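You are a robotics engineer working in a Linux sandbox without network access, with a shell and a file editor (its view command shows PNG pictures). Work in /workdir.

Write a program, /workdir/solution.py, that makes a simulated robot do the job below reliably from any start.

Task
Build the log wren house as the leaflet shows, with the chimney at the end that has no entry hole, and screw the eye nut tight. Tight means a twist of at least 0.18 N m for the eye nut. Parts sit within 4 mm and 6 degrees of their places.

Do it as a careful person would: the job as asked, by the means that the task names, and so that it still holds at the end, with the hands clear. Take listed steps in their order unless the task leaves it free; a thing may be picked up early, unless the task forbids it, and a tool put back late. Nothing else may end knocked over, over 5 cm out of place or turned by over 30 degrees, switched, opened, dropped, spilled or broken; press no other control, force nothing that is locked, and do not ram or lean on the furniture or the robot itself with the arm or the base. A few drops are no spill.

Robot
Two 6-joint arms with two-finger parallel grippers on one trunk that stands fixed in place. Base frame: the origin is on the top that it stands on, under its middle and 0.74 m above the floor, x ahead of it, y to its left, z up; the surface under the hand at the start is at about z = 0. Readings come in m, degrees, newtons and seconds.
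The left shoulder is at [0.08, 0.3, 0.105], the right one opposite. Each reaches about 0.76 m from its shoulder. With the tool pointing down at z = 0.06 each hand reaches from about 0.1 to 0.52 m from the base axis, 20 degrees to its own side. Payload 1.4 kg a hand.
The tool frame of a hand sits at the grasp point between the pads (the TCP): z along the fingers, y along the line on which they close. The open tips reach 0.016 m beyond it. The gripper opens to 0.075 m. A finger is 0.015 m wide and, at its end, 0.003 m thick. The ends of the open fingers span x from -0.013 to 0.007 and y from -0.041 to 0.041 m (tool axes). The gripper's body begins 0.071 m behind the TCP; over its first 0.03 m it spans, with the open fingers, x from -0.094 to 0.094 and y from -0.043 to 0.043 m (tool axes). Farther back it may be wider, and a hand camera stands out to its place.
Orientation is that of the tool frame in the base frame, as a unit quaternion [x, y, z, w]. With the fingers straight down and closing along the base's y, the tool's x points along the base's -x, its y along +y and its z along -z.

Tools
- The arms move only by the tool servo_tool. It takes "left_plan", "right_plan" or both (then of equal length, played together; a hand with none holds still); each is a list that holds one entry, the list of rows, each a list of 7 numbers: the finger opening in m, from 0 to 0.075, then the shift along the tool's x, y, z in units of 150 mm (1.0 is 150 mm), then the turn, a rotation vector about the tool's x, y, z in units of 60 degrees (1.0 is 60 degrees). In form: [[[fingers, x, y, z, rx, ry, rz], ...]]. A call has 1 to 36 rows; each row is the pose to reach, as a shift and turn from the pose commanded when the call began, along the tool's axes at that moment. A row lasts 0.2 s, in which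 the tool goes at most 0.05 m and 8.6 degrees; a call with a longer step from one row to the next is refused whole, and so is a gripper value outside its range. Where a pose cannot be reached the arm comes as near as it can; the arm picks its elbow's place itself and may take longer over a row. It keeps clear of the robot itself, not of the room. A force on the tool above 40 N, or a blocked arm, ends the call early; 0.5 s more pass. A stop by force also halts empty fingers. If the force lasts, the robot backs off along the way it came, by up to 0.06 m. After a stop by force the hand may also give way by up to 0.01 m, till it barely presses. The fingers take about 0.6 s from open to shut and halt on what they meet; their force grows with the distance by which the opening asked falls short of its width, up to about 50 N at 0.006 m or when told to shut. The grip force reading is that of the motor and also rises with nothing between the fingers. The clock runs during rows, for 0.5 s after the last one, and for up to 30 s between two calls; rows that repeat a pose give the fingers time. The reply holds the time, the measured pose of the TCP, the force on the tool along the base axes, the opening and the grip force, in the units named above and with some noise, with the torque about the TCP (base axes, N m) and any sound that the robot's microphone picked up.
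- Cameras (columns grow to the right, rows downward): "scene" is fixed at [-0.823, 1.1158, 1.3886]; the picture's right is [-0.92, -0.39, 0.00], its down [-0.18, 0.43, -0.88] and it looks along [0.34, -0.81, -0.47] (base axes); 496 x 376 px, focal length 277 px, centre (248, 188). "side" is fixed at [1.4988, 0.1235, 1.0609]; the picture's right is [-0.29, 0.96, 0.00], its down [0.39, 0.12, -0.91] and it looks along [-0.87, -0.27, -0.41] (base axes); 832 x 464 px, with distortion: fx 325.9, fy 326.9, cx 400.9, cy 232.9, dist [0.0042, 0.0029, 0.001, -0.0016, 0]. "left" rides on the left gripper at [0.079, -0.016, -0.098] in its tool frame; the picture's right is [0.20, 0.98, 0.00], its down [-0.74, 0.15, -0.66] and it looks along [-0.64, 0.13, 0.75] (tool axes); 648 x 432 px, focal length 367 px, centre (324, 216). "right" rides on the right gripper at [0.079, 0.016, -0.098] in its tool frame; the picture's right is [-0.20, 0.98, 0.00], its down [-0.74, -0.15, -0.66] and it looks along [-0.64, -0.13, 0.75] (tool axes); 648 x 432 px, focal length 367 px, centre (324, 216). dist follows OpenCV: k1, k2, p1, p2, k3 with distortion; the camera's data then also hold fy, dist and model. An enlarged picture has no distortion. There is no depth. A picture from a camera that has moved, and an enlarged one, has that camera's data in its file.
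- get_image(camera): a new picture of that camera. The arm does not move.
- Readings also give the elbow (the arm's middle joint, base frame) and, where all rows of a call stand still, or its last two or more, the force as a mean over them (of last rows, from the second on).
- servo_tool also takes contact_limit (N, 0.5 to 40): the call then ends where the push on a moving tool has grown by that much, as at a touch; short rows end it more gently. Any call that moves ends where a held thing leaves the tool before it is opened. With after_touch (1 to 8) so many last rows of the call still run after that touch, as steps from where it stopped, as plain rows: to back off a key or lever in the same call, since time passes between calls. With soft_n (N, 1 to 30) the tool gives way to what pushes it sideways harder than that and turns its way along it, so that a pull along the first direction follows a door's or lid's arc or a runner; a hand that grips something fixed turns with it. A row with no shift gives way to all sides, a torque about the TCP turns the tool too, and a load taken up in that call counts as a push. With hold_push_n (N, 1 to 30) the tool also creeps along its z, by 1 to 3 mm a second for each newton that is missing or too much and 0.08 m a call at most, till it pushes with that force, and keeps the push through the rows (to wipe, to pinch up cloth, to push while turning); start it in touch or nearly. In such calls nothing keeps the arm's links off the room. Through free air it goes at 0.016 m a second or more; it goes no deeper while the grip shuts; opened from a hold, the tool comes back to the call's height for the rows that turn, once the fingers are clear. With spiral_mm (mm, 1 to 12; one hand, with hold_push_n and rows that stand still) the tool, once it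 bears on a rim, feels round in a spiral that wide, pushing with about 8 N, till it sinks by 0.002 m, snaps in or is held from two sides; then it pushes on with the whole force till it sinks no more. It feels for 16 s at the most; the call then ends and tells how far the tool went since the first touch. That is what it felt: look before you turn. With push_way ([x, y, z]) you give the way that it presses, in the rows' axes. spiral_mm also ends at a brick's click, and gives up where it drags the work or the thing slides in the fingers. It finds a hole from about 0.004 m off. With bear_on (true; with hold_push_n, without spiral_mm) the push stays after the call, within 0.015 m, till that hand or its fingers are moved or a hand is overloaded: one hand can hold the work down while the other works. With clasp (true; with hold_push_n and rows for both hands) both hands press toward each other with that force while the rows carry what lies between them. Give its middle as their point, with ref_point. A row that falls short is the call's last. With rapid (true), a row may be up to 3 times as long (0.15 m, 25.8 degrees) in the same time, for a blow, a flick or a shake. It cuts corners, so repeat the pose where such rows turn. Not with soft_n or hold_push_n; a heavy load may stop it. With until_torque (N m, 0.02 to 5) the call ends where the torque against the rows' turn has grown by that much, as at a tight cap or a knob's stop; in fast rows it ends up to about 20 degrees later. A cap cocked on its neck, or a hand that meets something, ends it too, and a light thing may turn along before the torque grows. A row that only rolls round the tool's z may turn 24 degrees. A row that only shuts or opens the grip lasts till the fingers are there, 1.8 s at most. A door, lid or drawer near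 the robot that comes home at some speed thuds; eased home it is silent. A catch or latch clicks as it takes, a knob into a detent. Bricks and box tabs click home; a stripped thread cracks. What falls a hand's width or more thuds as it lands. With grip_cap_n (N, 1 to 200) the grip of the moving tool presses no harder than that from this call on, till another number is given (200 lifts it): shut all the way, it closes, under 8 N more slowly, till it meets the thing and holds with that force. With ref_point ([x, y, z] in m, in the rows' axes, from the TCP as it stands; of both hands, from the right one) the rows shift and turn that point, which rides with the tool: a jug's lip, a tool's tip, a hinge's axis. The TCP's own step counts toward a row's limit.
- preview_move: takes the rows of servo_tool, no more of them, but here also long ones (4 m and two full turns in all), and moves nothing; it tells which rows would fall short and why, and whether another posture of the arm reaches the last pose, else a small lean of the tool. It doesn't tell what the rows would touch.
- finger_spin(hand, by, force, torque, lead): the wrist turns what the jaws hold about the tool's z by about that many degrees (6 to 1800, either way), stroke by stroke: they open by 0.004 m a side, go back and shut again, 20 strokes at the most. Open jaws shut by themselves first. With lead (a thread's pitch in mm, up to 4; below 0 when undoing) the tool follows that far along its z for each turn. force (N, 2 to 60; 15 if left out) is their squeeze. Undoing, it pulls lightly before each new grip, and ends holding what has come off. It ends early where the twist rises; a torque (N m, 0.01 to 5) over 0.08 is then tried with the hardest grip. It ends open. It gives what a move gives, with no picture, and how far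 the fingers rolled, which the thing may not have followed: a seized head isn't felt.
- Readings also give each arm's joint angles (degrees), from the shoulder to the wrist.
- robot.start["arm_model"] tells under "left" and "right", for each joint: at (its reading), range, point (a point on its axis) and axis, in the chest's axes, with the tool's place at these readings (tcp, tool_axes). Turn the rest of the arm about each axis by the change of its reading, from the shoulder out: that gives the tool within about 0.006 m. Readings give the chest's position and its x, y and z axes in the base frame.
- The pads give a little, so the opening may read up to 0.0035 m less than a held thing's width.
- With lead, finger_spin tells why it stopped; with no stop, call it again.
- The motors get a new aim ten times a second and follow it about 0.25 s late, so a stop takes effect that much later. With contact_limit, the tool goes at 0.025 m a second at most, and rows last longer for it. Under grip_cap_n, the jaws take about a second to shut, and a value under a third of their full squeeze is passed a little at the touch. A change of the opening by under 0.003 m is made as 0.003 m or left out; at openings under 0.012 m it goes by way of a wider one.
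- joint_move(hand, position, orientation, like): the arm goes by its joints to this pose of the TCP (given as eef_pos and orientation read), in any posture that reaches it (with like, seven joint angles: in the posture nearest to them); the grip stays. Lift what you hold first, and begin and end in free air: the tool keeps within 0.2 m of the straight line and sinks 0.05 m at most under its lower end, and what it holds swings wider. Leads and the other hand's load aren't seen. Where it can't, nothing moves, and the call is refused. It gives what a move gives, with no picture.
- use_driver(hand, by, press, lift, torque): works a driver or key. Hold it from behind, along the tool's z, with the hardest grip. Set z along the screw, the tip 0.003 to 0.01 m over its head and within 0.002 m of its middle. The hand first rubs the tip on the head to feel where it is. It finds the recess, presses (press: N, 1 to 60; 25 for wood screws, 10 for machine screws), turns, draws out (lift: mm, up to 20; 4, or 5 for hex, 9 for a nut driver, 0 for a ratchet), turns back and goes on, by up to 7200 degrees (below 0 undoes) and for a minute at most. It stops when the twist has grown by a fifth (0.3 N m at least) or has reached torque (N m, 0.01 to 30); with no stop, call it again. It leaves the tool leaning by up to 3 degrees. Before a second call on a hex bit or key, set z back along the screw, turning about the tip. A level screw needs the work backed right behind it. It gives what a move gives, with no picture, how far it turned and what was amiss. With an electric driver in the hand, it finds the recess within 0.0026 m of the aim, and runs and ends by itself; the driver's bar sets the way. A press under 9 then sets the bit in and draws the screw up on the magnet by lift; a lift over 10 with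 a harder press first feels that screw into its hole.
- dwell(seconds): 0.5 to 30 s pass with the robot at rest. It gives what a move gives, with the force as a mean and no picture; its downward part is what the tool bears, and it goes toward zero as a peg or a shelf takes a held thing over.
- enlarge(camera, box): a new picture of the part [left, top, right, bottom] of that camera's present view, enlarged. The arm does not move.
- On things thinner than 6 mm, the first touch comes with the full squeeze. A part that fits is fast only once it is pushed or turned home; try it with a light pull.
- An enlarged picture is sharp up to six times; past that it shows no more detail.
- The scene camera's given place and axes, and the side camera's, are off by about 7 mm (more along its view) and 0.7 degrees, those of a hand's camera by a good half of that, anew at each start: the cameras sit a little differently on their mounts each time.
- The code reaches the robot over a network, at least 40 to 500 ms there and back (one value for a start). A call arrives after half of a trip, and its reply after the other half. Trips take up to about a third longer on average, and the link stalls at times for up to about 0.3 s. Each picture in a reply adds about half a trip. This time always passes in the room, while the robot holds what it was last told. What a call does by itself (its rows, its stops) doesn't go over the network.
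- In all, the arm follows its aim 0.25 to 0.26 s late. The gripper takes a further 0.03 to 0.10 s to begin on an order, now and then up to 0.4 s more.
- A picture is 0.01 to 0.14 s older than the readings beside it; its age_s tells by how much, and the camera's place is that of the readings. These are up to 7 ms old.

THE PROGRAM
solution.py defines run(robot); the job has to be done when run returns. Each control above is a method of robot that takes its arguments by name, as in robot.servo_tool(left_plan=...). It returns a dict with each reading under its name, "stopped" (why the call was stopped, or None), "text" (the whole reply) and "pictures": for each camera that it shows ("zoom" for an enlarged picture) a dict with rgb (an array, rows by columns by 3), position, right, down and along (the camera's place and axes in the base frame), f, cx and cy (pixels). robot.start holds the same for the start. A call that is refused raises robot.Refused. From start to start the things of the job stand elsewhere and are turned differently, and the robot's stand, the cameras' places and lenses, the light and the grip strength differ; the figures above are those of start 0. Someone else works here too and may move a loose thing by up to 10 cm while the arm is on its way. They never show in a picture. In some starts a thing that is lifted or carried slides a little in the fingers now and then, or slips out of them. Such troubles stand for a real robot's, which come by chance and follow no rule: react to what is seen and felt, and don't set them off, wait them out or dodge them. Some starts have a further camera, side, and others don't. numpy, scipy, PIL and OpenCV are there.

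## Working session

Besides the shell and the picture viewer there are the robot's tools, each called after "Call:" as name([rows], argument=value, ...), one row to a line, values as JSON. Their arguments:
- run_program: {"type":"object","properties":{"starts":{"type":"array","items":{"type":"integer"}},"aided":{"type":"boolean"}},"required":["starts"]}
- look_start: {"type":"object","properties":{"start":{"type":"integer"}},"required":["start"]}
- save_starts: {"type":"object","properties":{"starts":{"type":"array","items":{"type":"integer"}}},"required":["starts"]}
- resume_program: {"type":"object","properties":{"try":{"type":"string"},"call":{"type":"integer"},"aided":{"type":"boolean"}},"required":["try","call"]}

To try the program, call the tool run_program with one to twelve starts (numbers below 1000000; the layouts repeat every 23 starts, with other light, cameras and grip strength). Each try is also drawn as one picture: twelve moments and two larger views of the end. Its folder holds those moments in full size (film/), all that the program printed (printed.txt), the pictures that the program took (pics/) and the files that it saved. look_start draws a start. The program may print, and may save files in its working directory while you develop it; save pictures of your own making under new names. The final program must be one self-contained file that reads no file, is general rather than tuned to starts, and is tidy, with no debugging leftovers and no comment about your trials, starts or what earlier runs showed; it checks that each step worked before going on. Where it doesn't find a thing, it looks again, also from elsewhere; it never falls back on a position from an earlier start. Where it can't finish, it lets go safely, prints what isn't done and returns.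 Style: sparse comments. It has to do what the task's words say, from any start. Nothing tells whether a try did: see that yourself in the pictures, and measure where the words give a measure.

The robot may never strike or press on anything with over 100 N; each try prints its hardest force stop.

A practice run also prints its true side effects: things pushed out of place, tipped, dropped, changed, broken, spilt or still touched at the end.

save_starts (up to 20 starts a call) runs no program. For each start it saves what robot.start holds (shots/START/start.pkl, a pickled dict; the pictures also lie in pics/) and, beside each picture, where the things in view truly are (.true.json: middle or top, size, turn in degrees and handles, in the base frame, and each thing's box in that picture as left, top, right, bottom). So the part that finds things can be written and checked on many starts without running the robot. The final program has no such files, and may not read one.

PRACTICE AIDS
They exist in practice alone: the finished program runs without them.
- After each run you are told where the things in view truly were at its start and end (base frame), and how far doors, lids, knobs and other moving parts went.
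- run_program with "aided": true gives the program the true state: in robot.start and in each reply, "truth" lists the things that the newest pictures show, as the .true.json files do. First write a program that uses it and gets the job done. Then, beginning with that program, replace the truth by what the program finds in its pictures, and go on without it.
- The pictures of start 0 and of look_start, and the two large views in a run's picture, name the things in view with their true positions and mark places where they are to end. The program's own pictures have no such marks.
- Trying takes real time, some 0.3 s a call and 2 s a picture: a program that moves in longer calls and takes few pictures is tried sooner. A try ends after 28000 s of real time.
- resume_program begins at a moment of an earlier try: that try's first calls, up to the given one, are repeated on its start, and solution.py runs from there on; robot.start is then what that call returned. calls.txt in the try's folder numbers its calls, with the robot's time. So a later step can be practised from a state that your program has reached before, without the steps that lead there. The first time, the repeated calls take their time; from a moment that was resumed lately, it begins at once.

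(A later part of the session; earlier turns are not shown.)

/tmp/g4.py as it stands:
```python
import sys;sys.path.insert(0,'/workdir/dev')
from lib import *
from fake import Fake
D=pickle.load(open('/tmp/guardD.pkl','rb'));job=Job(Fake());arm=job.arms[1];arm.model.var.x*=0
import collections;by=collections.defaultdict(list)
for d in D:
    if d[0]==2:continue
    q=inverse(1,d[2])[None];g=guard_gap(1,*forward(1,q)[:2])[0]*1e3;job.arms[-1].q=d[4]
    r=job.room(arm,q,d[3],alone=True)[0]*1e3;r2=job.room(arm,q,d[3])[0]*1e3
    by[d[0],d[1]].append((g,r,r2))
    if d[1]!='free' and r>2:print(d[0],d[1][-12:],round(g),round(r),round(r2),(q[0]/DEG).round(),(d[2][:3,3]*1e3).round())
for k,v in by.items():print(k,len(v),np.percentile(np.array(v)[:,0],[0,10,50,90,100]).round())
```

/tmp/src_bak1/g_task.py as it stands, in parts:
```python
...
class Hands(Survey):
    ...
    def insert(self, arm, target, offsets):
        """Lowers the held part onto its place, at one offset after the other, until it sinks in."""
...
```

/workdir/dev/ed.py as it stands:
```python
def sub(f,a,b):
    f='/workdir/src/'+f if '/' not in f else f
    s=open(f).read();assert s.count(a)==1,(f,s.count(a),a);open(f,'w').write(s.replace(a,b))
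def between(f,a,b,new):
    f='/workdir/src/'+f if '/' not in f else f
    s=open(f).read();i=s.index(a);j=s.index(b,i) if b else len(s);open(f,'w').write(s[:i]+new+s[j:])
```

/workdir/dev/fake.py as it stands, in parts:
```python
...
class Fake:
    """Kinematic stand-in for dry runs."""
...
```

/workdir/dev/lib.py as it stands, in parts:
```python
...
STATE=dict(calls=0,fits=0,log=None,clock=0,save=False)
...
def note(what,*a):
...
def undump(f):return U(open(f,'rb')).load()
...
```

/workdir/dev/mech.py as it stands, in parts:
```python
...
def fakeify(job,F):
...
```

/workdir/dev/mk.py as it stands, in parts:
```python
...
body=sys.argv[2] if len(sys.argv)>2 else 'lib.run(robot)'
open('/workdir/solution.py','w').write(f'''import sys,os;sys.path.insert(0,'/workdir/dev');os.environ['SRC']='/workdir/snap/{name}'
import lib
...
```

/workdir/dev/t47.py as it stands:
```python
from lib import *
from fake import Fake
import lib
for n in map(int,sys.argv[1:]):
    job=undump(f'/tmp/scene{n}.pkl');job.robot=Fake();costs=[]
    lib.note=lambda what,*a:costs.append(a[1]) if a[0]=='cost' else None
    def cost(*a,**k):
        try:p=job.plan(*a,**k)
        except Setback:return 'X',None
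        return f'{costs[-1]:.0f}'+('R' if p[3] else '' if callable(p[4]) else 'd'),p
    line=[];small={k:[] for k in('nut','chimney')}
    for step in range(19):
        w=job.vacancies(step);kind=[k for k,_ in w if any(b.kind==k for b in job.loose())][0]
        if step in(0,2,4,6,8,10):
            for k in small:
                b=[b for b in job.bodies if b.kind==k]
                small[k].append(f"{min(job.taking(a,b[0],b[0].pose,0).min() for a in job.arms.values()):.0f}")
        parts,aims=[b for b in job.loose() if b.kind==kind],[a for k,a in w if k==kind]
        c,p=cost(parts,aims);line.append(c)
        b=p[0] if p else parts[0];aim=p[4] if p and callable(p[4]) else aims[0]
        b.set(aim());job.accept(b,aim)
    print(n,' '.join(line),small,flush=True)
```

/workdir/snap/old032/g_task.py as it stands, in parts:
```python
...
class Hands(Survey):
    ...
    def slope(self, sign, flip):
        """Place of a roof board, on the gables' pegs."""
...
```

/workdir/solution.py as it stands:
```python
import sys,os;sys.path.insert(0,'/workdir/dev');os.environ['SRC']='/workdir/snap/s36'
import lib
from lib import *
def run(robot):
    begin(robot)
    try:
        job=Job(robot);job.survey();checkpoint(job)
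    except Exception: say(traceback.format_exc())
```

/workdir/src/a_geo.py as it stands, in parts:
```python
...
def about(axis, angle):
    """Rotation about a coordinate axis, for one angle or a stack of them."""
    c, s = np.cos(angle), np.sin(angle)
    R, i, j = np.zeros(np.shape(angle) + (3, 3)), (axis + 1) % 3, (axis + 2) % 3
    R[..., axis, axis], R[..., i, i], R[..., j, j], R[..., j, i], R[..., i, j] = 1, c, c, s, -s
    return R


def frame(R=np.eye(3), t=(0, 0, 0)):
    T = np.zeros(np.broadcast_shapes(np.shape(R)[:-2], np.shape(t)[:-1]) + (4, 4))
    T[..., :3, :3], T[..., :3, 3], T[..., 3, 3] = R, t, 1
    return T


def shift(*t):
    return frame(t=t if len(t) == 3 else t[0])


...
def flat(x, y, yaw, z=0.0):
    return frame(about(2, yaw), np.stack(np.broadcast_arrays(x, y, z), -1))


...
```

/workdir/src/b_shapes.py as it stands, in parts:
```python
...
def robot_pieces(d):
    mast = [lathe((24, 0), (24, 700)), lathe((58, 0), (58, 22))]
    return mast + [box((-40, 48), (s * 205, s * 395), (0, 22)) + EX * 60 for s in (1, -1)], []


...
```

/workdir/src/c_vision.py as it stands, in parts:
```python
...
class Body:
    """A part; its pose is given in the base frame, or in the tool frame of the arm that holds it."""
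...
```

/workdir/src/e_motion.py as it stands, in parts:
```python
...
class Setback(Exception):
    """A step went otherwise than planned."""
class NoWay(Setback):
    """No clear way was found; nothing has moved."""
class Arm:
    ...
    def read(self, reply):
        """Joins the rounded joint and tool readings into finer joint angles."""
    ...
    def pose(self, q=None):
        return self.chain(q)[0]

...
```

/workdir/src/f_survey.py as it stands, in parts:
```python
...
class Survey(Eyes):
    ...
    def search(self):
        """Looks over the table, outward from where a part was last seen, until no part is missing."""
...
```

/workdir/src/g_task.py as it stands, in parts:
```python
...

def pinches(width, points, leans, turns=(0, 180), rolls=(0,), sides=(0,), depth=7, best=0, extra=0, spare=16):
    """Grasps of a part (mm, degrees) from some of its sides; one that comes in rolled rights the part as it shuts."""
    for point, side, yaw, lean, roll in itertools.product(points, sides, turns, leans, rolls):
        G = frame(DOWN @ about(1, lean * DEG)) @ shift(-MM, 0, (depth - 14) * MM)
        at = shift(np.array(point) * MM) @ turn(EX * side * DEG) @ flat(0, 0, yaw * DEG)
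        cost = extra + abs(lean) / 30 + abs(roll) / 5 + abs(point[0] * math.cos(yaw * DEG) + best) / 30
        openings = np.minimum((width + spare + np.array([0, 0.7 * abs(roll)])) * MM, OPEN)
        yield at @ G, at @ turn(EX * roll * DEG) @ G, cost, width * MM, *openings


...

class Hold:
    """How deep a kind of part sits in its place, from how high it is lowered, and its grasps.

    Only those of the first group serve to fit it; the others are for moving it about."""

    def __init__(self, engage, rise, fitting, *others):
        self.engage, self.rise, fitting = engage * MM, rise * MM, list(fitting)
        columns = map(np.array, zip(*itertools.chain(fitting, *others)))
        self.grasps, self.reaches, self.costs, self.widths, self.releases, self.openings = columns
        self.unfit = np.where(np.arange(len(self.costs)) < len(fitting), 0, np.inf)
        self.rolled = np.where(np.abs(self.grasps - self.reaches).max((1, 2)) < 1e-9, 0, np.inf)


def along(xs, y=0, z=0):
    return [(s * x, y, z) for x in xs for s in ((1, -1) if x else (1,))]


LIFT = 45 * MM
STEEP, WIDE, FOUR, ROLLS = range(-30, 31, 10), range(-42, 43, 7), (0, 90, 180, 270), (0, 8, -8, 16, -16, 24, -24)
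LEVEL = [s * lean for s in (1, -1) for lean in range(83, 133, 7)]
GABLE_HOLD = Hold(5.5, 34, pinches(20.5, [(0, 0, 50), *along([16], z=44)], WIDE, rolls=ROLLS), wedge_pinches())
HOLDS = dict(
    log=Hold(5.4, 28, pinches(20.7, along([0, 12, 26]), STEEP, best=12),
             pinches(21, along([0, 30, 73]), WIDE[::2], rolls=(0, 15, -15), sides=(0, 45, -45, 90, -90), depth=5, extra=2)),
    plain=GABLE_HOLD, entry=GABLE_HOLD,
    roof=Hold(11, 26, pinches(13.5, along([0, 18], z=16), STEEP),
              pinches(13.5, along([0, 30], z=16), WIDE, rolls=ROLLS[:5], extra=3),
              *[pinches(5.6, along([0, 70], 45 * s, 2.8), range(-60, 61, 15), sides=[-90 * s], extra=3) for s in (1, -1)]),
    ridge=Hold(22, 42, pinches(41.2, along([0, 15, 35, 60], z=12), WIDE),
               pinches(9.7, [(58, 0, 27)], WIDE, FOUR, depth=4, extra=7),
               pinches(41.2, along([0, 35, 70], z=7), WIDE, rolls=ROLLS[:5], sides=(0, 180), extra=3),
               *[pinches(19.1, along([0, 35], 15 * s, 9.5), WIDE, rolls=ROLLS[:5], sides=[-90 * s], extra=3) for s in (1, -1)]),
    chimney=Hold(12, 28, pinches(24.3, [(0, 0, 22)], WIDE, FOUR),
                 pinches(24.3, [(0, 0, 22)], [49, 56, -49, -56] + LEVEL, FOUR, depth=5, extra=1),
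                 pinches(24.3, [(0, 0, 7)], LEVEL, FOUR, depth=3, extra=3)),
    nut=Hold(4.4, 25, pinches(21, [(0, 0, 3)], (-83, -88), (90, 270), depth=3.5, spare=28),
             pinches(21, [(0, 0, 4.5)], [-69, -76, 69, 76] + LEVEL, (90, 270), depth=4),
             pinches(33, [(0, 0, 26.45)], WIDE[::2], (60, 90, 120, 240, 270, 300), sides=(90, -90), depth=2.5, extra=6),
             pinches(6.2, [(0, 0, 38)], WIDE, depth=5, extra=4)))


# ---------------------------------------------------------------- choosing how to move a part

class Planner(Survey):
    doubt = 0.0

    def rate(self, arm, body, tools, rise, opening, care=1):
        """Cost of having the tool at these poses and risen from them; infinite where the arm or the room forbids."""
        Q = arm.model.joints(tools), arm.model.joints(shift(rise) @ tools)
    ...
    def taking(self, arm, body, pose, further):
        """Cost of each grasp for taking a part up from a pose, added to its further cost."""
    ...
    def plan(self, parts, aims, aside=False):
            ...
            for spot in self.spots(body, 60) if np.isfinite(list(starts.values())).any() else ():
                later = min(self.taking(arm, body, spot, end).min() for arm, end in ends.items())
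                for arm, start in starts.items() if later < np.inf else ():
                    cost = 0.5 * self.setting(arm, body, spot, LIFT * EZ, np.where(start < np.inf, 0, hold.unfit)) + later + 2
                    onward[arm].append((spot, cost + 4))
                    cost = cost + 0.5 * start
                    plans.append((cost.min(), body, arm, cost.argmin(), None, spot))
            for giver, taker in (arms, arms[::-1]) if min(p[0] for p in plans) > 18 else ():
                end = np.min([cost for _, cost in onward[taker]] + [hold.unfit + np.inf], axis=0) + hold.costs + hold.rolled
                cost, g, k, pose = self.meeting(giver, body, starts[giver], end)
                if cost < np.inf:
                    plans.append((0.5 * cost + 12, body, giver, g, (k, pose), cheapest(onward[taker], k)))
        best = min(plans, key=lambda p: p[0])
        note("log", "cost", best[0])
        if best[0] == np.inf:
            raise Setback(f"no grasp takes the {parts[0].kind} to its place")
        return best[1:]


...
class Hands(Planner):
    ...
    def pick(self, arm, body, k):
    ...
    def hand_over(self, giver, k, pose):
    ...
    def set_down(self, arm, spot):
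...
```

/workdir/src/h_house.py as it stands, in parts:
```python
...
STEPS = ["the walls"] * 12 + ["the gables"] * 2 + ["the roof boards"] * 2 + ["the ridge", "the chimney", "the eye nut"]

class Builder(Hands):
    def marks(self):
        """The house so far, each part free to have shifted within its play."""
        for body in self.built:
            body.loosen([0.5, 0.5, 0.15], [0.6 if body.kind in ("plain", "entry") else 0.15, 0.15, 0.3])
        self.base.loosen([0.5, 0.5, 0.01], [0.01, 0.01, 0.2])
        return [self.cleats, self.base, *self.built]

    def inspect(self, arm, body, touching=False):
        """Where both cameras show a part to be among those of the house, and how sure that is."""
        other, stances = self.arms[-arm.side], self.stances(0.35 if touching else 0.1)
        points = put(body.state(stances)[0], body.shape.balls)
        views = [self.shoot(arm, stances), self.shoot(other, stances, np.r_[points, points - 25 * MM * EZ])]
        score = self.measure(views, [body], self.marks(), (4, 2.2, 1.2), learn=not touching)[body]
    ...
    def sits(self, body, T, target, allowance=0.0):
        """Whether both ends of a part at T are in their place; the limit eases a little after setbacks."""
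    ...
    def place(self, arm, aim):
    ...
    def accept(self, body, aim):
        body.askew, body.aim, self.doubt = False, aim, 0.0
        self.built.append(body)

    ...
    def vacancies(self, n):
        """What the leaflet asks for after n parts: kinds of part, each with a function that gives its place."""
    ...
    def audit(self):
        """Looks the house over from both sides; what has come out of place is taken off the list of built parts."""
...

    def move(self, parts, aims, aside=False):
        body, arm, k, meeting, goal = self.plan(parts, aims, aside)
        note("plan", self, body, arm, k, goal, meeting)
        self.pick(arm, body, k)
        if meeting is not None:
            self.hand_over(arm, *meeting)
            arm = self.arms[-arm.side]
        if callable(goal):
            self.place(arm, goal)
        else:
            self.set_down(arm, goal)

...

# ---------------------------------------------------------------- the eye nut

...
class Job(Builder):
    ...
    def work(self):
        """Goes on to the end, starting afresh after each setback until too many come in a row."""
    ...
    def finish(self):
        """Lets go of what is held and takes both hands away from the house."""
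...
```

```bash
cd /workdir; cat dev/lib.py dev/fake.py dev/mech.py dev/t48.py dev/tele.py dev/sum.py; grep -n "note(" src/*.py | wc -l; python -m pyflakes --version
```

```text
import os
os.environ['OMP_NUM_THREADS']=os.environ['OPENBLAS_NUM_THREADS']='1'
import glob,pickle,sys,time,copy,traceback
STATE=dict(calls=0,fits=0,log=None,clock=0,save=False)
def fmt(a):
    return ' '.join(f'{x:.2f}' if isinstance(x,(float,np.floating)) or (isinstance(x,np.ndarray) and x.ndim==0) else str(x) for x in a)
def say(*a):
    t=f"[{STATE['calls']} {STATE['clock']:.0f}s] "+fmt(a)
    if STATE['log']:print(t,file=STATE['log'],flush=True)
    else:print(t)
def note(what,*a):
    if what=='call':
        STATE['calls']+=1;STATE['clock']=a[2].get('clock',STATE['clock']);STATE['reply']=a[2] if 'clock' in a[2] else STATE.get('reply')
        if 'truth' in a[2]:STATE['truth']=a[2]['truth']
        if a[2].get('stopped'):say('STOPPED',a[0],a[2]['stopped'])
        for l in a[2].get('text','').split('\n'):
            if l and not l.startswith(('clock','left_','right_','chest','head pan','left joints','right joints','stops so far','stopped in row')) and 'clock' in a[2]:say('  TEXT',l[:200])
    elif what=='log':
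        if not str(a[0]).startswith(('  guess','   settle','sight','fingers')) or STATE['calls']>45:say(*a)
    elif what=='plan':
        job,b,arm,k,aim,meeting=a;G=HOLDS[b.kind].reaches[k];T=aim() if callable(aim) else aim;job.robot.shut=HOLDS[b.kind].widths[k]-.001
        if meeting:say('RELAY',b.kind,arm.name,meeting[1][:3,3]*1e3,rotvec(meeting[1])/DEG,meeting[0],HOLDS[b.kind].grasps[meeting[0]][:3,3]*1e3)
        say('PLAN' if callable(aim) else 'DETOUR',len(job.built),b.kind,b.pose[:3,3],arm.name,G[:3,3]*1e3,'lean',math.acos(-G[2,2])/DEG,'roll',math.asin(G[2,1])/DEG,T[:3,3]*1e3,arm.model.joints(T@HOLDS[b.kind].grasps[k])/DEG)
    elif what=='checkpoint':
        if STATE['save']:checkpoint(a[0])
    elif what=='search':
        if STATE['save']:dump((a[0],pack(a[1]),STATE.get('truth')),f"search{STATE['calls']}.pkl")
    elif what=='views':
        if STATE['save']:dump(a,'survey.pkl')
    elif what=='measure':
        rig,views,loose,marks,scores=a;STATE['fits']+=1;k=STATE['calls']
        say(' fit',*[f"{b.kind} {scores[b]:.2f} d={b.var.x[:3]*1e3} {b.var.x[3:]/DEG}" for b in loose[:2]],'|'+' '.join(f'{scores[b]:.2f}' for b in loose[2:]),*([f'marks {np.mean([scores[b] for b in marks]):.2f}']+[f'{views[0].stances[v.side].slack.x/DEG}' for v in views[:2]] if marks else []))
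        if STATE['save']:
            dump((pack(views),loose,marks,rig.bodies),f'fit{k}.pkl')
def pack(views):
    W=[]
    for v in views:
        w=copy.copy(v);w.rgb=cv2.imencode('.jpg',v.rgb,[cv2.IMWRITE_JPEG_QUALITY,96])[1];W.append(w)
    return W
def unpack(W):
    for w in W:w.rgb=cv2.imdecode(w.rgb,1)
    return W
for _f in sorted(glob.glob(os.environ.get('SRC','/workdir/src')+'/*.py')):
    exec(compile(open(_f).read(),_f,'exec'))
sys.path.insert(0,'/workdir/dev')
from sheet import sheet
np.set_printoptions(precision=2,suppress=True,linewidth=200)
class P(pickle.Pickler):
    def persistent_id(s,o):
        if isinstance(o,Shape):return next(k for k,v in SHAPES.items() if v is o)
        if o is STATE.get('robot',s) or type(o).__name__=='Fake':return 'robot'
        if getattr(o,'__name__','')=='<lambda>':return 'robot'
class U(pickle.Unpickler):
    def persistent_load(s,k):return STATE.get('robot') if k=='robot' else SHAPES[k]
def dump(o,f):
    with open(f,'wb') as h:P(h).dump(o)
def undump(f):return U(open(f,'rb')).load()
def loadfit(run,k):
    W,loose,marks,bodies=undump(glob.glob(f'/workdir/runs/{run}*')[0]+f'/fit{k}.pkl')
    for w in W:w.rgb=cv2.imdecode(w.rgb,1)
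    return W,loose,marks,bodies
def begin(robot):STATE.update(robot=robot,log=open('log.txt','w'),save=True)
def checkpoint(job):dump((job,STATE['calls']),f"ck{STATE['calls']}.pkl");say('CHECKPOINT cpu',time.process_time())
def restore(run,k):
    job,STATE['calls']=undump(glob.glob(f'/workdir/runs/{run}*')[0]+f'/ck{k}.pkl');return job
def draw(view,bodies,others=(),up=1,edges=None):
    im=cv2.resize(view.rgb,None,fx=up,fy=up,interpolation=cv2.INTER_CUBIC) if up!=1 else view.rgb.copy()
    bl=Blockers(view,[*bodies,*others])
    for b in bodies:
        e=Edges(view,b,bl,1.2*MM,limit=2000)
        if not e.count: continue
        a=e.agreement()
        for p,k in zip((e.uv+.5)*up-.5,a):
            cv2.circle(im,tuple(np.round(p*16).astype(int).tolist()),12,(0,255,0) if k>.3 else (0,120,255),-1,cv2.LINE_AA,4)
    return im
def readq(side,r):
    a=np.delete(r[('left','right')[side<0]+'_joint angles'],2)*DEG
    return np.array([-side*a[0],a[1],a[2],a[3],side*(a[4]-math.pi/2),-side*a[5]])
def known1(job):
    for s,x in pickle.load(open('/workdir/dev/cal1f.pkl','rb')).items():job.arms[s].model.var.x=x
    job.bodies=[Body(k,p) for k,p in pickle.load(open('/workdir/dev/scene1.pkl','rb'))[0]]
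    job.fixtures.append(Body('leaflet',flat(.6028,.055,-3.7*DEG)))
from lib import *
class Fake:
    """Kinematic stand-in for dry runs."""
    class Refused(Exception):pass
    def __init__(s):
        s.T={1:frame(DOWN,(.4,.297,.13)),-1:frame(DOWN,(.4,-.297,.13))};s.w={1:.075,-1:.075};s.t=0;s.start=s.reply();s.job=None
    def twist(s):return 0
    def squeeze(s):return 0
    def reply(s):
        r=dict(clock=s.t,stopped=None,text='')
        for k,n in((1,'left'),(-1,'right')):
            q=inverse(k,s.T[k])/DEG
            r.update({n+'_joint angles':np.insert(q*(-k,1,1,1,k,-k)+(0,0,0,0,90,0),2,0),n+'_eef_pos':s.T[k][:3,3],n+'_orientation':Rotation.from_matrix(s.T[k][:3,:3]).as_quat(),n+'_grip_width':s.w[k],n+'_ft_torque':[0,0,s.twist()],n+'_grip_force':s.squeeze()})
        return r
    def servo_tool(s,**kw):
        for k,n in((1,'left'),(-1,'right')):
            if n+'_plan' in kw:
                T0=s.T[k];rows=kw[n+'_plan'][0];assert len(rows)<=36
                for r in rows:
                    T=T0@frame(rot(np.array(r[4:])*60*DEG),np.array(r[1:4])*.15);d,a=gap(T,s.T[k]);assert d<.05 and a<8.6*DEG,(d,a/DEG);s.T[k]=T
                    s.w[k]=r[0] if r[0]>0 else s.closing(k)
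                s.t+=.2*len(rows)+.8
        return s.reply()
    def closing(s,k):return getattr(s,'shut',.02)
    def joint_move(s,hand,position,orientation,like):
        s.T[1 if hand=='left' else -1]=frame(Rotation.from_quat(orientation).as_matrix(),position);s.t+=1;return s.reply()
    def get_image(s,camera):return dict(pictures={camera:dict(rgb=np.zeros((432,648,3),np.uint8),f=366.9,cx=324,cy=216)})
    def enlarge(s,camera,box):return dict(pictures=dict(zoom=dict(rgb=np.zeros((432,648,3),np.uint8),f=366.9,cx=324,cy=216)))
    def dwell(s,seconds):s.t+=seconds;return s.reply()
from lib import *
from fake import Fake
def fakeify(job,F):
    job.robot=F
    for a in job.arms.values():F.T[a.side]=forward(a.side,a.aim)[0];F.w[a.side]=a.width
    job.measure=lambda v,l,*a,**k:{b:1 for b in l};job.review=lambda v:(None,{b:1 for b in job.bodies});job.sits=lambda b,T,t,*a:gap(T,t)[0]<.012 and gap(T,t)[1]<.2
    job.regard=lambda a:0
    clasp=job.clasp
    def c(arm,body,k,*a):F.shut=HOLDS[body.kind].widths[k]-.001;return clasp(arm,body,k,*a)
    job.clasp=c
    def sight(arm,nut,sure=True):F.shut=.0053;F.sq=job.play_left(nut)<.0006
    job.sight_nut=sight;F.sq=0;F.squeeze=lambda:9*F.sq;F.twist=lambda:.5*(F.sq and min(F.w.values())<.006 and np.random.random()<.3)
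    return job
def dry(s):
    job=Job(Fake());j,V=undump(f'/tmp/boot{s}.pkl')
    for k in job.arms:job.arms[k].model=j.arms[k].model
    job.bodies,job.base,job.cleats,job.table=j.bodies,j.base,j.cleats,j.table
    for b in job.bodies:b.askew=False
    job.fixtures+=[Body("easel", b.pose) for b in job.bodies if b.kind == "leaflet"];job.tell_gables(V);job.ready=True
    return fakeify(job,job.robot)
if __name__=='__main__':
    for s in sys.argv[1:]:
        job=dry(s);job.work();job.finish();say('cpu',time.process_time())
from lib import *
from fake import Fake
n,kind=int(sys.argv[1]),sys.argv[2]
job=undump(f'/tmp/scene{n}.pkl');job.robot=Fake();b=[b for b in job.bodies if b.kind==kind][0];H=HOLDS[kind];print(b.pose)
job.bodies=[o for o in job.bodies if o.kind!='log'];rows=[]
for arm in job.arms.values():
  for k in range(len(H.costs)):
    T=b.pose@H.reaches[k];Q=arm.model.joints(np.array([T,shift(LIFT*EZ)@T]));fr=leeway(arm.side,Q).min()/DEG
    if fr<0 or T[2,2]>0:continue
    c,r=arm.balls(Q,H.openings[k]);d={o.kind:(o.shape.distance(put(inv(o.pose),c),r+.1)-r).min() for o in job.bodies+job.fixtures if o is not b}
    d['table']=(c[...,2]-r).min();d['guard']=guard_gap(arm.side,*forward(arm.side,Q)[:2]).min();d['all']=job.room(arm,Q,H.openings[k],skip=[b],alone=True).min()
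    rows.append((d['all'],arm.name,k,round(fr),H.openings[k],T[:3,2],{k:round(v*1e3,1) for k,v in d.items() if v<.004}))
for r in sorted(rows,key=lambda r:-r[0])[:8]:print(*r[1:])
from scenes import *
from fake import Fake
def load(n,seed=0):
    j,V=undump(f'/tmp/sv{n}.pkl')
    if j.missing:j,V=scene(n)
    job=Job(Fake())
    for k in job.arms:job.arms[k].model=j.arms[k].model
    job.bodies,job.base,job.cleats,job.table=j.bodies,j.base,j.cleats,j.table
    for b in job.bodies:
        b.askew=False;b.aim=None
        if b.kind=='entry':b.kind,b.shape='plain',SHAPES['plain']
    job.fixtures+=[Body("easel", b.pose) for b in job.bodies if b.kind == "leaflet"];job.tell_gables(V);job.ready=True
    job.random=np.random.default_rng(seed)
    return job
if __name__=='__main__':
    for n in range(20):
        job=load(n);job.robot=None;dump(job,f'/tmp/scene{n}.pkl')
import sys,re,glob
import numpy as np
for d in sorted(glob.glob(f'/workdir/runs/{sys.argv[1]}*')):
    print('==',d[14:]);L=open(d+'/log.txt').read().split('\n');reh=pk=0;on=False;last=''
    for l in L:
        on=on or 'CHECKPOINT' in l or len(sys.argv)>2
        if not on:
            if re.search('Traceback|Error|Setback',l):print(l[:170])
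            continue
        if 'rehearse' in l:reh+=1
        elif 'peck' in l:pk+=1
        elif ' PLAN ' in l:last=re.sub(r' +',' ',l);reh=pk=0;last=' '.join(last.split(' ')[3:5])+(' L' if 'left' in l else ' R')
        elif 'PLACED' in l:print(f"{last} r{reh}p{pk} {l.split()[5]}{l.split()[0]}]",end='; ')
        elif re.search('SETBACK|LOST|STOPPED|DETOUR|RELAY|FOUND|TEXT|Error|NUT dwell',l):print('\n  ',re.sub(' +',' ',l)[:130],end='')
    print('\n  end',[l for l in L if l.startswith('[')][-1][:14])
31
python3.13: No module named pyflakes
```

```bash
cd /workdir; cat > dev/build.py <<'EOF'
"""Concatenates src into a self-contained solution.py without the note() calls, and lints it."""
import ast,glob,sys,re
text='\n\n\n'.join(open(f).read().strip('\n') for f in sorted(glob.glob('/workdir/src/*.py')))+'\n'
drop=set()
for n in ast.walk(ast.parse(text)):
    if isinstance(n,ast.Expr) and isinstance(n.value,ast.Call) and getattr(n.value.func,'id','')=='note':drop|=set(range(n.lineno-1,n.end_lineno))
text='\n'.join(l for i,l in enumerate(text.split('\n')) if i not in drop);text=re.sub(r'\n{4,}','\n\n\n',text)
tree=ast.parse(text)
for f in ast.walk(tree):
    if isinstance(f,ast.FunctionDef):
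        st={n.id for n in ast.walk(f) if isinstance(n,ast.Name) and isinstance(n.ctx,ast.Store)}|{a.arg for a in f.args.args}
        ld={n.id for n in ast.walk(f) if isinstance(n,ast.Name) and isinstance(n.ctx,ast.Load)}
        for v in st-ld-{'_','self'}:print('unused',f.name,v)
words=re.findall(r'\w+',text)
for n in ast.walk(tree):
    name=n.name if isinstance(n,(ast.FunctionDef,ast.ClassDef)) else n.id if isinstance(n,ast.Name) and n.id.isupper() else n.attr if isinstance(n,ast.Attribute) and isinstance(n.ctx,ast.Store) else None
    if name and words.count(name)<2:print('once',name)
long=[i+1 for i,l in enumerate(text.split('\n')) if len(l)>120];print(len(text.split('\n')),'lines; long:',len(long),long[:60])
open(sys.argv[1] if len(sys.argv)>1 else '/workdir/solution.py','w').write(text)
EOF
python dev/build.py /tmp/built.py; python dev/t48.py 3 chimney;python dev/t48.py 5 nut;python dev/t48.py 19 nut; python /tmp/g4.py
```

```text
unused robot_pieces d
unused leaflet_pieces d
unused unseen_pieces d
unused place look
2165 lines; long: 21 [362, 364, 844, 912, 1172, 1188, 1252, 1299, 1392, 1417, 1445, 1544, 1548, 1552, 1574, 1633, 1643, 1659, 1664, 1966, 2058]
[[ 0.99 -0.16  0.    0.13]
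 [ 0.16  0.99  0.    0.24]
 [-0.   -0.    1.    0.  ]
 [ 0.    0.    0.    1.  ]]
left 8 13 0.040299999999999996 [-0.24 -0.04 -0.97] {'guard': np.float64(-3.9), 'all': np.float64(-3.9)}
left 112 4 0.040299999999999996 [-0.12  0.75 -0.66] {'nut': np.float64(2.8), 'stand': np.float64(-0.4), 'table': np.float64(-4.2), 'guard': np.float64(-3.2), 'all': np.float64(-4.2)}
left 9 12 0.040299999999999996 [-0.35 -0.06 -0.93] {'guard': np.float64(-4.5), 'all': np.float64(-4.5)}
left 51 6 0.040299999999999996 [-0.1   0.66 -0.74] {'stand': np.float64(-0.8), 'guard': np.float64(-4.9), 'all': np.float64(-4.9)}
left 10 11 0.040299999999999996 [-0.46 -0.07 -0.88] {'guard': np.float64(-5.1), 'all': np.float64(-5.1)}
left 11 9 0.040299999999999996 [-0.57 -0.09 -0.82] {'guard': np.float64(-5.8), 'all': np.float64(-5.8)}
left 52 5 0.040299999999999996 [-0.75 -0.12 -0.66] {'table': np.float64(-4.3), 'guard': np.float64(-5.9), 'all': np.float64(-5.9)}
left 12 8 0.040299999999999996 [-0.66 -0.1  -0.74] {'guard': np.float64(-6.5), 'all': np.float64(-6.5)}
[[ 0.98  0.05  0.22  0.21]
 [ 0.22 -0.23 -0.95 -0.06]
 [ 0.01  0.97 -0.23  0.01]
 [ 0.    0.    0.    1.  ]]
right 6 38 0.037 [-0.12  0.55 -0.82] {'cleats': np.float64(-0.2), 'table': np.float64(3.6), 'all': np.float64(-0.2)}
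left 42 42 0.037 [ 0.09 -0.35 -0.93] {'cleats': np.float64(-0.2), 'all': np.float64(-0.2)}
left 43 52 0.037 [ 0.11 -0.46 -0.88] {'cleats': np.float64(-0.2), 'table': np.float64(3.8), 'all': np.float64(-0.2)}
right 14 8 0.037 [ 0.09 -0.35 -0.93] {'cleats': np.float64(-0.2), 'chimney': np.float64(2.7), 'all': np.float64(-0.2)}
right 7 42 0.037 [-0.1   0.45 -0.89] {'cleats': np.float64(-0.2), 'table': np.float64(3.8), 'all': np.float64(-0.2)}
right 8 39 0.037 [-0.07  0.34 -0.94] {'cleats': np.float64(-0.3), 'all': np.float64(-0.3)}
right 37 1 0.037 [-0.05  0.23 -0.97] {'cleats': np.float64(-0.4), 'all': np.float64(-0.4)}
right 9 35 0.037 [-0.05  0.23 -0.97] {'cleats': np.float64(-0.5), 'all': np.float64(-0.5)}
[[ 0.98 -0.05 -0.21  0.09]
 [-0.22 -0.23 -0.95 -0.03]
 [ 0.    0.97 -0.23  0.01]
 [ 0.    0.    0.    1.  ]]
left 92 0 0.049 [-0.41 -0.31 -0.86] {'table': np.float64(-2.7), 'guard': np.float64(1.2), 'all': np.float64(-2.7)}
left 107 40 0.049 [-0.41 -0.31 -0.86] {'table': np.float64(-2.9), 'guard': np.float64(0.3), 'all': np.float64(-2.9)}
left 108 28 0.049 [-0.27 -0.13 -0.95] {'table': np.float64(-2.2), 'guard': np.float64(-2.9), 'all': np.float64(-2.9)}
right 101 18 0.049 [-0.09  0.64 -0.76] {'stand': np.float64(0.5), 'table': np.float64(-3.3), 'guard': np.float64(3.6), 'all': np.float64(-3.3)}
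left 124 1 0.049 [ 0.05  0.23 -0.97] {'stand': np.float64(-4.8), 'table': np.float64(-1.9), 'all': np.float64(-4.8)}
right 92 6 0.049 [-0.41 -0.31 -0.86] {'table': np.float64(-2.6), 'guard': np.float64(-5.2), 'all': np.float64(-5.2)}
right 91 18 0.049 [-0.27 -0.13 -0.95] {'table': np.float64(-2.1), 'guard': np.float64(-5.6), 'all': np.float64(-5.6)}
right 94 17 0.049 [ 0.15  0.65 -0.75] {'stand': np.float64(-0.4), 'table': np.float64(-0.4), 'guard': np.float64(-6.1), 'all': np.float64(-6.1)}
0 robot's body 24 3 3 [-120.  -28.  137.   41.   30.   35.] [ 41.  56. 124.]
0 robot's body 13 13 13 [-75.  35.  79.  50. -16. -94.] [  97. -190.   63.]
1 he other arm 23 20 -28 [-82.  62.  39.  77.  40.  48.] [ 258. -159.   60.]
1 he other arm 29 3 -10 [-85.  47.  78.  40.  57.  30.] [ 252. -135.   46.]
1 robot's body 5 5 5 [-74.  38.  76.  25. -39.  51.] [ 138. -258.   78.]
1 he other arm 21 21 -29 [-83.  54.  52.  64.  54.  35.] [ 269. -154.   94.]
(0, "the arm would meet the robot's body") 56 [-23. -14.  -4.  22.  42.]
(0, 'free') 118 [-42.   0.  37. 103. 142.]
(1, "the arm would meet the robot's body") 15 [-26. -20. -11.  13.  20.]
(1, 'the arm would meet the other arm') 116 [-33. -18. -10.  -2.  29.]
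(1, 'free') 4 [-29. -29. -27. -24. -23.]
```

```bash
cd /workdir; cat dev/ed.py; python - <<'EOF'
import sys;sys.path.insert(0,'dev')
from ed import *
f='src/g_task.py'
between(f,'def pinches(','class Hold:','''def pinches(width, points, leans, turns=(0, 180), slants=((0, 0, 0),), sides=(0,), depth=7, best=0, extra=0, spare=16):
    """Grasps of a part (mm, degrees) from some of its sides.

    A hand that comes in slanted (rolled, twisted or off the middle) rights the part as it shuts."""
    for point, side, yaw, lean, (roll, twist, off) in itertools.product(points, sides, turns, leans, slants):
        G = frame(DOWN @ about(1, lean * DEG)) @ shift(-MM, 0, (depth - 14) * MM)
        at = shift(np.array(point) * MM) @ frame(about(0, side * DEG) @ about(2, yaw * DEG))
        reach = at @ frame(about(0, roll * DEG)) @ G @ flat(0, off * MM, twist * DEG)
        cost = (abs(lean) + abs(point[0] * math.cos(yaw * DEG) + best)) / 30 + (abs(roll) + abs(twist)) / 5
        wider = 0.7 * abs(roll) + 0.3 * abs(twist) + 2 * max(abs(off) - 4, 0)
        openings = np.minimum((width + spare + np.array([0, wider])) * MM, OPEN)
        yield at @ G, reach, cost + extra + 1.5 * abs(off) ** 0.5, width * MM, *openings


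def wedge_pinches():
    """A gable that lies on its face is taken between its foot and a slope."""
    for end, side in itertools.product((1, -1), (90, -90)):
        yaw = 90 - end * 90 - end * side / 90 * 17.5
        yield from pinches(50.6, [(26 * end, 0, 22.5)], WIDE, [yaw], ROLLS, [side], depth=4, extra=3)


''')
between(f,'LIFT = 45','# ---------------------------------------------------------------- choosing','''LIFT = 45 * MM
STEEP, WIDE, FOUR = range(-30, 31, 10), range(-42, 43, 7), (0, 90, 180, 270)
LEVEL = [s * lean for s in (1, -1) for lean in range(83, 133, 7)]
ROLLS = [(roll, 0, 0) for roll in (0, 8, -8, 16, -16, 24, -24)]
NUDGES = [(0, twist, off) for twist in (0, 18, -18) for off in (0, 4, -4, 13, -13)]
GABLE_HOLD = Hold(5.5, 34, pinches(20.5, [(0, 0, 50), *along([16], z=44)], WIDE, slants=ROLLS), wedge_pinches())
HOLDS = dict(
    log=Hold(5.4, 28, pinches(20.7, along([0, 12, 26]), STEEP, best=12),
             pinches(21, along([0, 30, 73]), WIDE[::2], slants=[ROLLS[0], *ROLLS[3:5], *NUDGES[1:3]],
                     sides=(0, 45, -45, 90, -90), depth=5, extra=2)),
    plain=GABLE_HOLD, entry=GABLE_HOLD,
    roof=Hold(11, 26, pinches(13.5, along([0, 18], z=16), STEEP),
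              pinches(13.5, along([0, 30], z=16), WIDE, slants=ROLLS[:5], extra=3),
              *[pinches(5.6, along([0, 70], 45 * s, 2.8), range(-60, 61, 15), sides=[-90 * s], extra=3)
                for s in (1, -1)]),
    ridge=Hold(22, 42, pinches(41.2, along([0, 15, 35, 60], z=12), WIDE),
               pinches(9.7, [(58, 0, 27)], WIDE, FOUR, depth=4, extra=7),
               pinches(41.2, along([0, 35, 70], z=7), WIDE, slants=ROLLS[:5], sides=(0, 180), extra=3),
               *[pinches(19.1, along([0, 35], 15 * s, 9.5), WIDE, slants=ROLLS[:5], sides=[-90 * s], extra=3)
                 for s in (1, -1)]),
    chimney=Hold(12, 28, pinches(24.3, [(0, 0, 22)], WIDE, FOUR, NUDGES),
                 pinches(24.3, [(0, 0, 22)], [49, 56, -49, -56] + LEVEL, FOUR, NUDGES[:5], depth=5, extra=1),
                 pinches(24.3, [(0, 0, 7)], LEVEL, FOUR, depth=3, extra=3)),
    nut=Hold(4.4, 25, pinches(21, [(0, 0, 3)], (-83, -88), (90, 270), depth=3.5, spare=28),
             pinches(21, [(0, 0, 4.5)], [-69, -76, 69, 76] + LEVEL, (90, 270), NUDGES, depth=4),
             pinches(21, [(0, 0, 4.5)], LEVEL, (75, 105, 255, 285), NUDGES[::5], depth=3, extra=2, spare=13),
             pinches(33, [(0, 0, 26.45)], WIDE[::2], (60, 90, 120, 240, 270, 300), sides=(90, -90), depth=2.5, extra=6),
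             pinches(6.2, [(0, 0, 38)], WIDE, depth=5, extra=4)))


''')
sub(f,'raise Setback(f"no grasp takes','raise NoWay(f"no grasp takes')
sub(f,"self.rolled = np.where(np.abs","self.slanted = np.where(np.abs")
sub(f,"hold.costs + hold.rolled","hold.costs + hold.slanted")
sub('src/b_shapes.py','(s * 205, s * 395), (0, 22))','(s * 205, s * 395), (0, 5))')
EOF
cd dev; time python t47.py 3 5 17 19; python -c "
from lib import *
print({k:len(h.costs) for k,h in HOLDS.items()})"
```

```text
def sub(f,a,b):
    f='/workdir/src/'+f if '/' not in f else f
    s=open(f).read();assert s.count(a)==1,(f,s.count(a),a);open(f,'w').write(s.replace(a,b))
def between(f,a,b,new):
    f='/workdir/src/'+f if '/' not in f else f
    s=open(f).read();i=s.index(a);j=s.index(b,i) if b else len(s);open(f,'w').write(s[:i]+new+s[j:])
3 3 3 2 2 2 2 3 3 3 4 3 5 2 1 0 0 4 8 5 {'nut': ['3', '3', '3', '3', '3', '3'], 'chimney': ['7', '7', '7', '7', '7', '7']}
5 2 3 2 2 2 3 2 3 3 4 4 5 2 2 0 0 4 2 11d {'nut': ['6', '6', '6', '6', '6', '6'], 'chimney': ['0', '0', '0', '0', '0', '0']}
17 2 2 2 2 2 2 2 2 2 3 3 4 1 2 0 0 7d 2 11d {'nut': ['4', '4', '4', '5', '5', '5'], 'chimney': ['0', '0', '0', '0', '0', '0']}
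19 2 3 2 2 2 3 2 2 2 4 3 6 2 1 0 0 4 3 12d {'nut': ['11', '11', '11', '11', '11', '11'], 'chimney': ['0', '0', '0', '0', '0', '0']}
{'log': 1820, 'plain': 910, 'entry': 910, 'roof': 540, 'ridge': 2314, 'chimney': 1244, 'nut': 906}
real	0m45.471s
user	0m45.304s
sys	0m0.144s
```

```bash
cd /workdir; python - <<'EOF'
import sys;sys.path.insert(0,'dev')
from ed import *
f='h_house.py'
between(f,'    def move(self, parts, aims, aside=False):','# ---------------------------------------------------------------- the eye nut','''    def move(self, body, arm, k, meeting, goal):
        note("plan", self, body, arm, k, goal, meeting)
        self.pick(arm, body, k)
        if meeting is not None:
            self.hand_over(arm, *meeting)
            arm = self.arms[-arm.side]
        if callable(goal):
            self.place(arm, goal)
        else:
            self.set_down(arm, goal)

    def cramped(self):
        """The loose parts that the house will have made hard to take when their turn comes."""
        future = copy.copy(self)
        future.built, future.bodies = list(self.built), [b for b in self.bodies if b in self.built or b.kind != "log"]
        for n in range(len(self.built), len(STEPS)):
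            kind, aim = future.vacancies(n)[0]
            for body in [b for b in future.loose() if b.kind == kind][:1]:
                now, then = (min(rig.taking(arm, body, body.pose, 0).min() for arm in self.arms.values())
                             for rig in (self, future))
                if then > max(now + 2, 8):
                    yield body
                future.bodies.remove(body)
            future.built.append(Body(kind, aim()))
            future.bodies.append(future.built[-1])

    def clear_site(self):
        """Moves a cramped part to a better spot, if there is one yet."""
        for body in self.cramped():
            try:
                plan = self.plan([body], [], aside=True)
            except NoWay:
                continue
            return self.move(*plan)

    def advance(self):
        """Takes one more part to its place, or a step nearer to it."""
        if self.missing and (self.lead is not None or self.doubt):
            self.search()
        if self.shaken and self.built:
            return self.audit()
        wanted, loose = self.vacancies(len(self.built)), self.loose()
        astray = sorted((b for b in loose if b.askew), key=lambda b: put(b.pose, b.shape.middle)[2])
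        for body, (kind, aim) in itertools.product(astray, wanted):
            if body.kind == kind and self.sits(body, body.pose, aim()):
                return self.accept(body, aim)
        if astray:
            aims = [aim for kind, aim in wanted if kind == astray[-1].kind and len(astray) == 1]
            return self.move(*self.plan(astray[-1:], aims, aside=not aims))
        if self.clearings and len(self.built) >= self.clearings[0]:
            del self.clearings[0]
            return self.clear_site()
        kinds = [kind for kind, _ in wanted if any(b.kind == kind for b in loose)]
        if not kinds:
            raise Setback(f"no {wanted[0][0]} is to be found")
        kind = kinds[int(self.doubt) % 2 * -1]
        self.move(*self.plan([b for b in loose if b.kind == kind], [aim for w, aim in wanted if w == kind]))


''')
sub(f,'''class Builder(Hands):
''','''class Builder(Hands):
    def __init__(self, robot):
        super().__init__(robot)
        self.clearings, self.drift = [2, 4, 6, 9, 12], np.zeros(2)

''')
EOF
cat > dev/t49.py <<'EOF'
from lib import *
from fake import Fake
import lib
for n in map(int,sys.argv[1:]):
  for seed in range(int(os.environ.get('N',1))):
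    job=undump(f'/tmp/scene{n}.pkl');job.robot=Fake();costs=[];job.clearings=[2,4,6,9,12];job.random=np.random.default_rng(seed);t0=time.time()
    rng=np.random.default_rng(seed)
    if seed:
        for b in job.loose():b.set(shift(*rng.normal(size=2)*.002,0)@b.pose@flat(0,0,rng.normal()*.02*(b.kind!='nut')))
    lib.note=lambda what,*a:costs.append(a[1]) if a[0]=='cost' else None
    line=[]
    def move(body,arm,k,meeting,goal):
        line.append((body.kind[:2] if not callable(goal) or meeting else '')+f'{costs[-1]:.0f}'+('R' if meeting else '')+('' if callable(goal) else 'd'))
        if callable(goal):body.set(goal());job.accept(body,goal)
        else:body.set(goal)
    job.move=move
    try:
        while len(job.built)<19 and len(line)<30:job.advance()
    except Setback as e:line.append('X '+str(e))
    print(n,seed,' '.join(line),f'({time.time()-t0:.0f}s)',flush=True)
EOF
cd dev; (python t49.py 0 1 2 3 4 5 6 7 8 9 > /tmp/a.txt 2>&1 &  python t49.py 10 11 12 13 14 15 16 17 18 19 >/tmp/b.txt 2>&1; wait); cat /tmp/a.txt /tmp/b.txt
```

```text
0 0 2 3 2 2 2 3 2 2 3 4 3 lo8d 3 2 1 0 0 ri8d 3 2 nu9d 4 (25s)
1 0 2 3 2 2 2 3 2 2 3 4 3 lo7d 2 1 3 0 1 ri7d 3 2 4 (29s)
2 0 2 3 2 2 2 3 2 2 2 4 3 4 5 1 0 0 ri10d 3 2 nu9d 4 (26s)
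3 0 3 3 2 2 2 2 3 3 3 4 3 5 2 1 0 0 4 8 5 (24s)
4 0 2 3 2 2 2 2 2 2 3 4 3 4 2 5 0 1 3 2 7 (20s)
5 0 2 3 2 2 2 3 2 3 3 4 4 5 2 2 0 0 4 2 nu11d 4 (22s)
6 0 2 3 2 2 2 3 2 2 3 4 7 lo7d 2 2 2 0 0 4 2 nu9d 4 (29s)
7 0 2 3 2 2 2 3 3 3 3 4 3 lo7d 2 2 1 0 0 3 2 nu11d 4 (23s)
8 0 2 3 2 2 2 3 2 2 3 4 3 3 2 4 0 0 4 9 5 (21s)
9 0 2 3 2 2 2 3 2 2 3 4 3 7 2 1 0 0 4 2 nu9d 4 (22s)
10 0 2 3 2 2 2 3 2 2 3 4 3 7 2 1 0 0 4 5 nu9d 4 (22s)
11 0 2 3 2 2 2 2 2 2 3 4 3 6 1 2 0 0 5 2 nu9d 4 (25s)
12 0 2 3 2 2 2 3 2 2 3 4 4 4 2 1 0 0 3 2 5 (19s)
13 0 2 3 2 2 2 3 2 2 3 4 3 4 3 3 0 0 6 2 nu8d 4 (24s)
14 0 2 3 2 2 2 3 2 3 3 4 3 7 2 6 0 0 4 2 nu9d 4 (21s)
15 0 3 3 2 2 2 3 3 4 3 lo7d 3 7 lo9d 3 2 6 0 0 4 2 nu8d 4 (41s)
16 0 2 3 2 2 2 3 2 2 2 4 3 7 2 1 0 0 4 2 nu8d 4 (28s)
17 0 2 2 2 2 2 2 2 2 2 3 3 4 1 2 0 0 ri7d 3 2 nu11d 4 (27s)
18 0 2 3 2 2 2 3 2 2 2 3 3 lo8d 2 2 1 0 0 ri7d 3 2 nu9d 4 (30s)
19 0 2 3 2 2 2 3 2 2 2 4 3 6 2 1 0 0 4 3 nu12d 4 (21s)
```

```bash
cd /workdir; cat > dev/t50.py <<'EOF'
from mech import *
for n in map(int,sys.argv[1:]):
    job=undump(f'/tmp/scene{n}.pkl');job.clearings=[2,4,6,9,12];job.random=np.random.default_rng(int(os.environ.get('SEED',1)));F=Fake();fakeify(job,F);t0=time.process_time()
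    STATE.update(log=open(f'/tmp/dry{n}.txt','w'),calls=0)
    try:job.work();job.finish()
    except Exception as e:print(n,'EXC',traceback.format_exc()[-600:])
    print(n,len(job.built),job.tight,'setbacks',job.setbacks,'calls',STATE['calls'],'clock',round(F.t),'cpu',round(time.process_time()-t0),[l.strip()[:70] for l in open(f'/tmp/dry{n}.txt') if 'SETBACK' in l][:5],flush=True)
EOF
cd dev; (python t50.py 0 1 2 3 4 5 6 7 8 9 > /tmp/a.txt 2>&1 &  python t50.py 10 11 12 13 14 15 16 17 18 19 >/tmp/b.txt 2>&1; wait); cat /tmp/a.txt /tmp/b.txt
```

```text
Still running in the background as job /tmp/bash_jobs.1000/b8f84a7cd271 (pid 9658).
```

```bash
cd /workdir; cat /tmp/a.txt /tmp/b.txt; cat /tmp/bash_jobs.1000/b8f84a7cd271/rc
```

```text
0 19 True setbacks 0 calls 626 clock 1182 cpu 70 []
1 19 True setbacks 0 calls 632 clock 1185 cpu 61 []
2 19 True setbacks 0 calls 612 clock 1183 cpu 59 []
3 19 True setbacks 0 calls 591 clock 1155 cpu 68 []
4 19 True setbacks 0 calls 569 clock 1069 cpu 52 []
5 19 True setbacks 0 calls 620 clock 1180 cpu 67 []
6 19 True setbacks 0 calls 636 clock 1199 cpu 61 []
7 19 True setbacks 0 calls 662 clock 1243 cpu 58 []
8 19 True setbacks 0 calls 583 clock 1094 cpu 47 []
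9 19 True setbacks 0 calls 612 clock 1172 cpu 48 []
10 19 True setbacks 0 calls 648 clock 1229 cpu 61 []
11 19 True setbacks 0 calls 617 clock 1129 cpu 59 []
12 19 True setbacks 0 calls 596 clock 1139 cpu 54 []
13 19 True setbacks 0 calls 605 clock 1148 cpu 59 []
14 19 True setbacks 0 calls 612 clock 1152 cpu 57 []
15 19 True setbacks 0 calls 632 clock 1222 cpu 81 []
16 19 True setbacks 0 calls 609 clock 1165 cpu 63 []
17 19 True setbacks 0 calls 676 clock 1281 cpu 63 []
18 19 True setbacks 0 calls 727 clock 1376 cpu 60 []
19 19 True setbacks 0 calls 645 clock 1234 cpu 52 []
0
```

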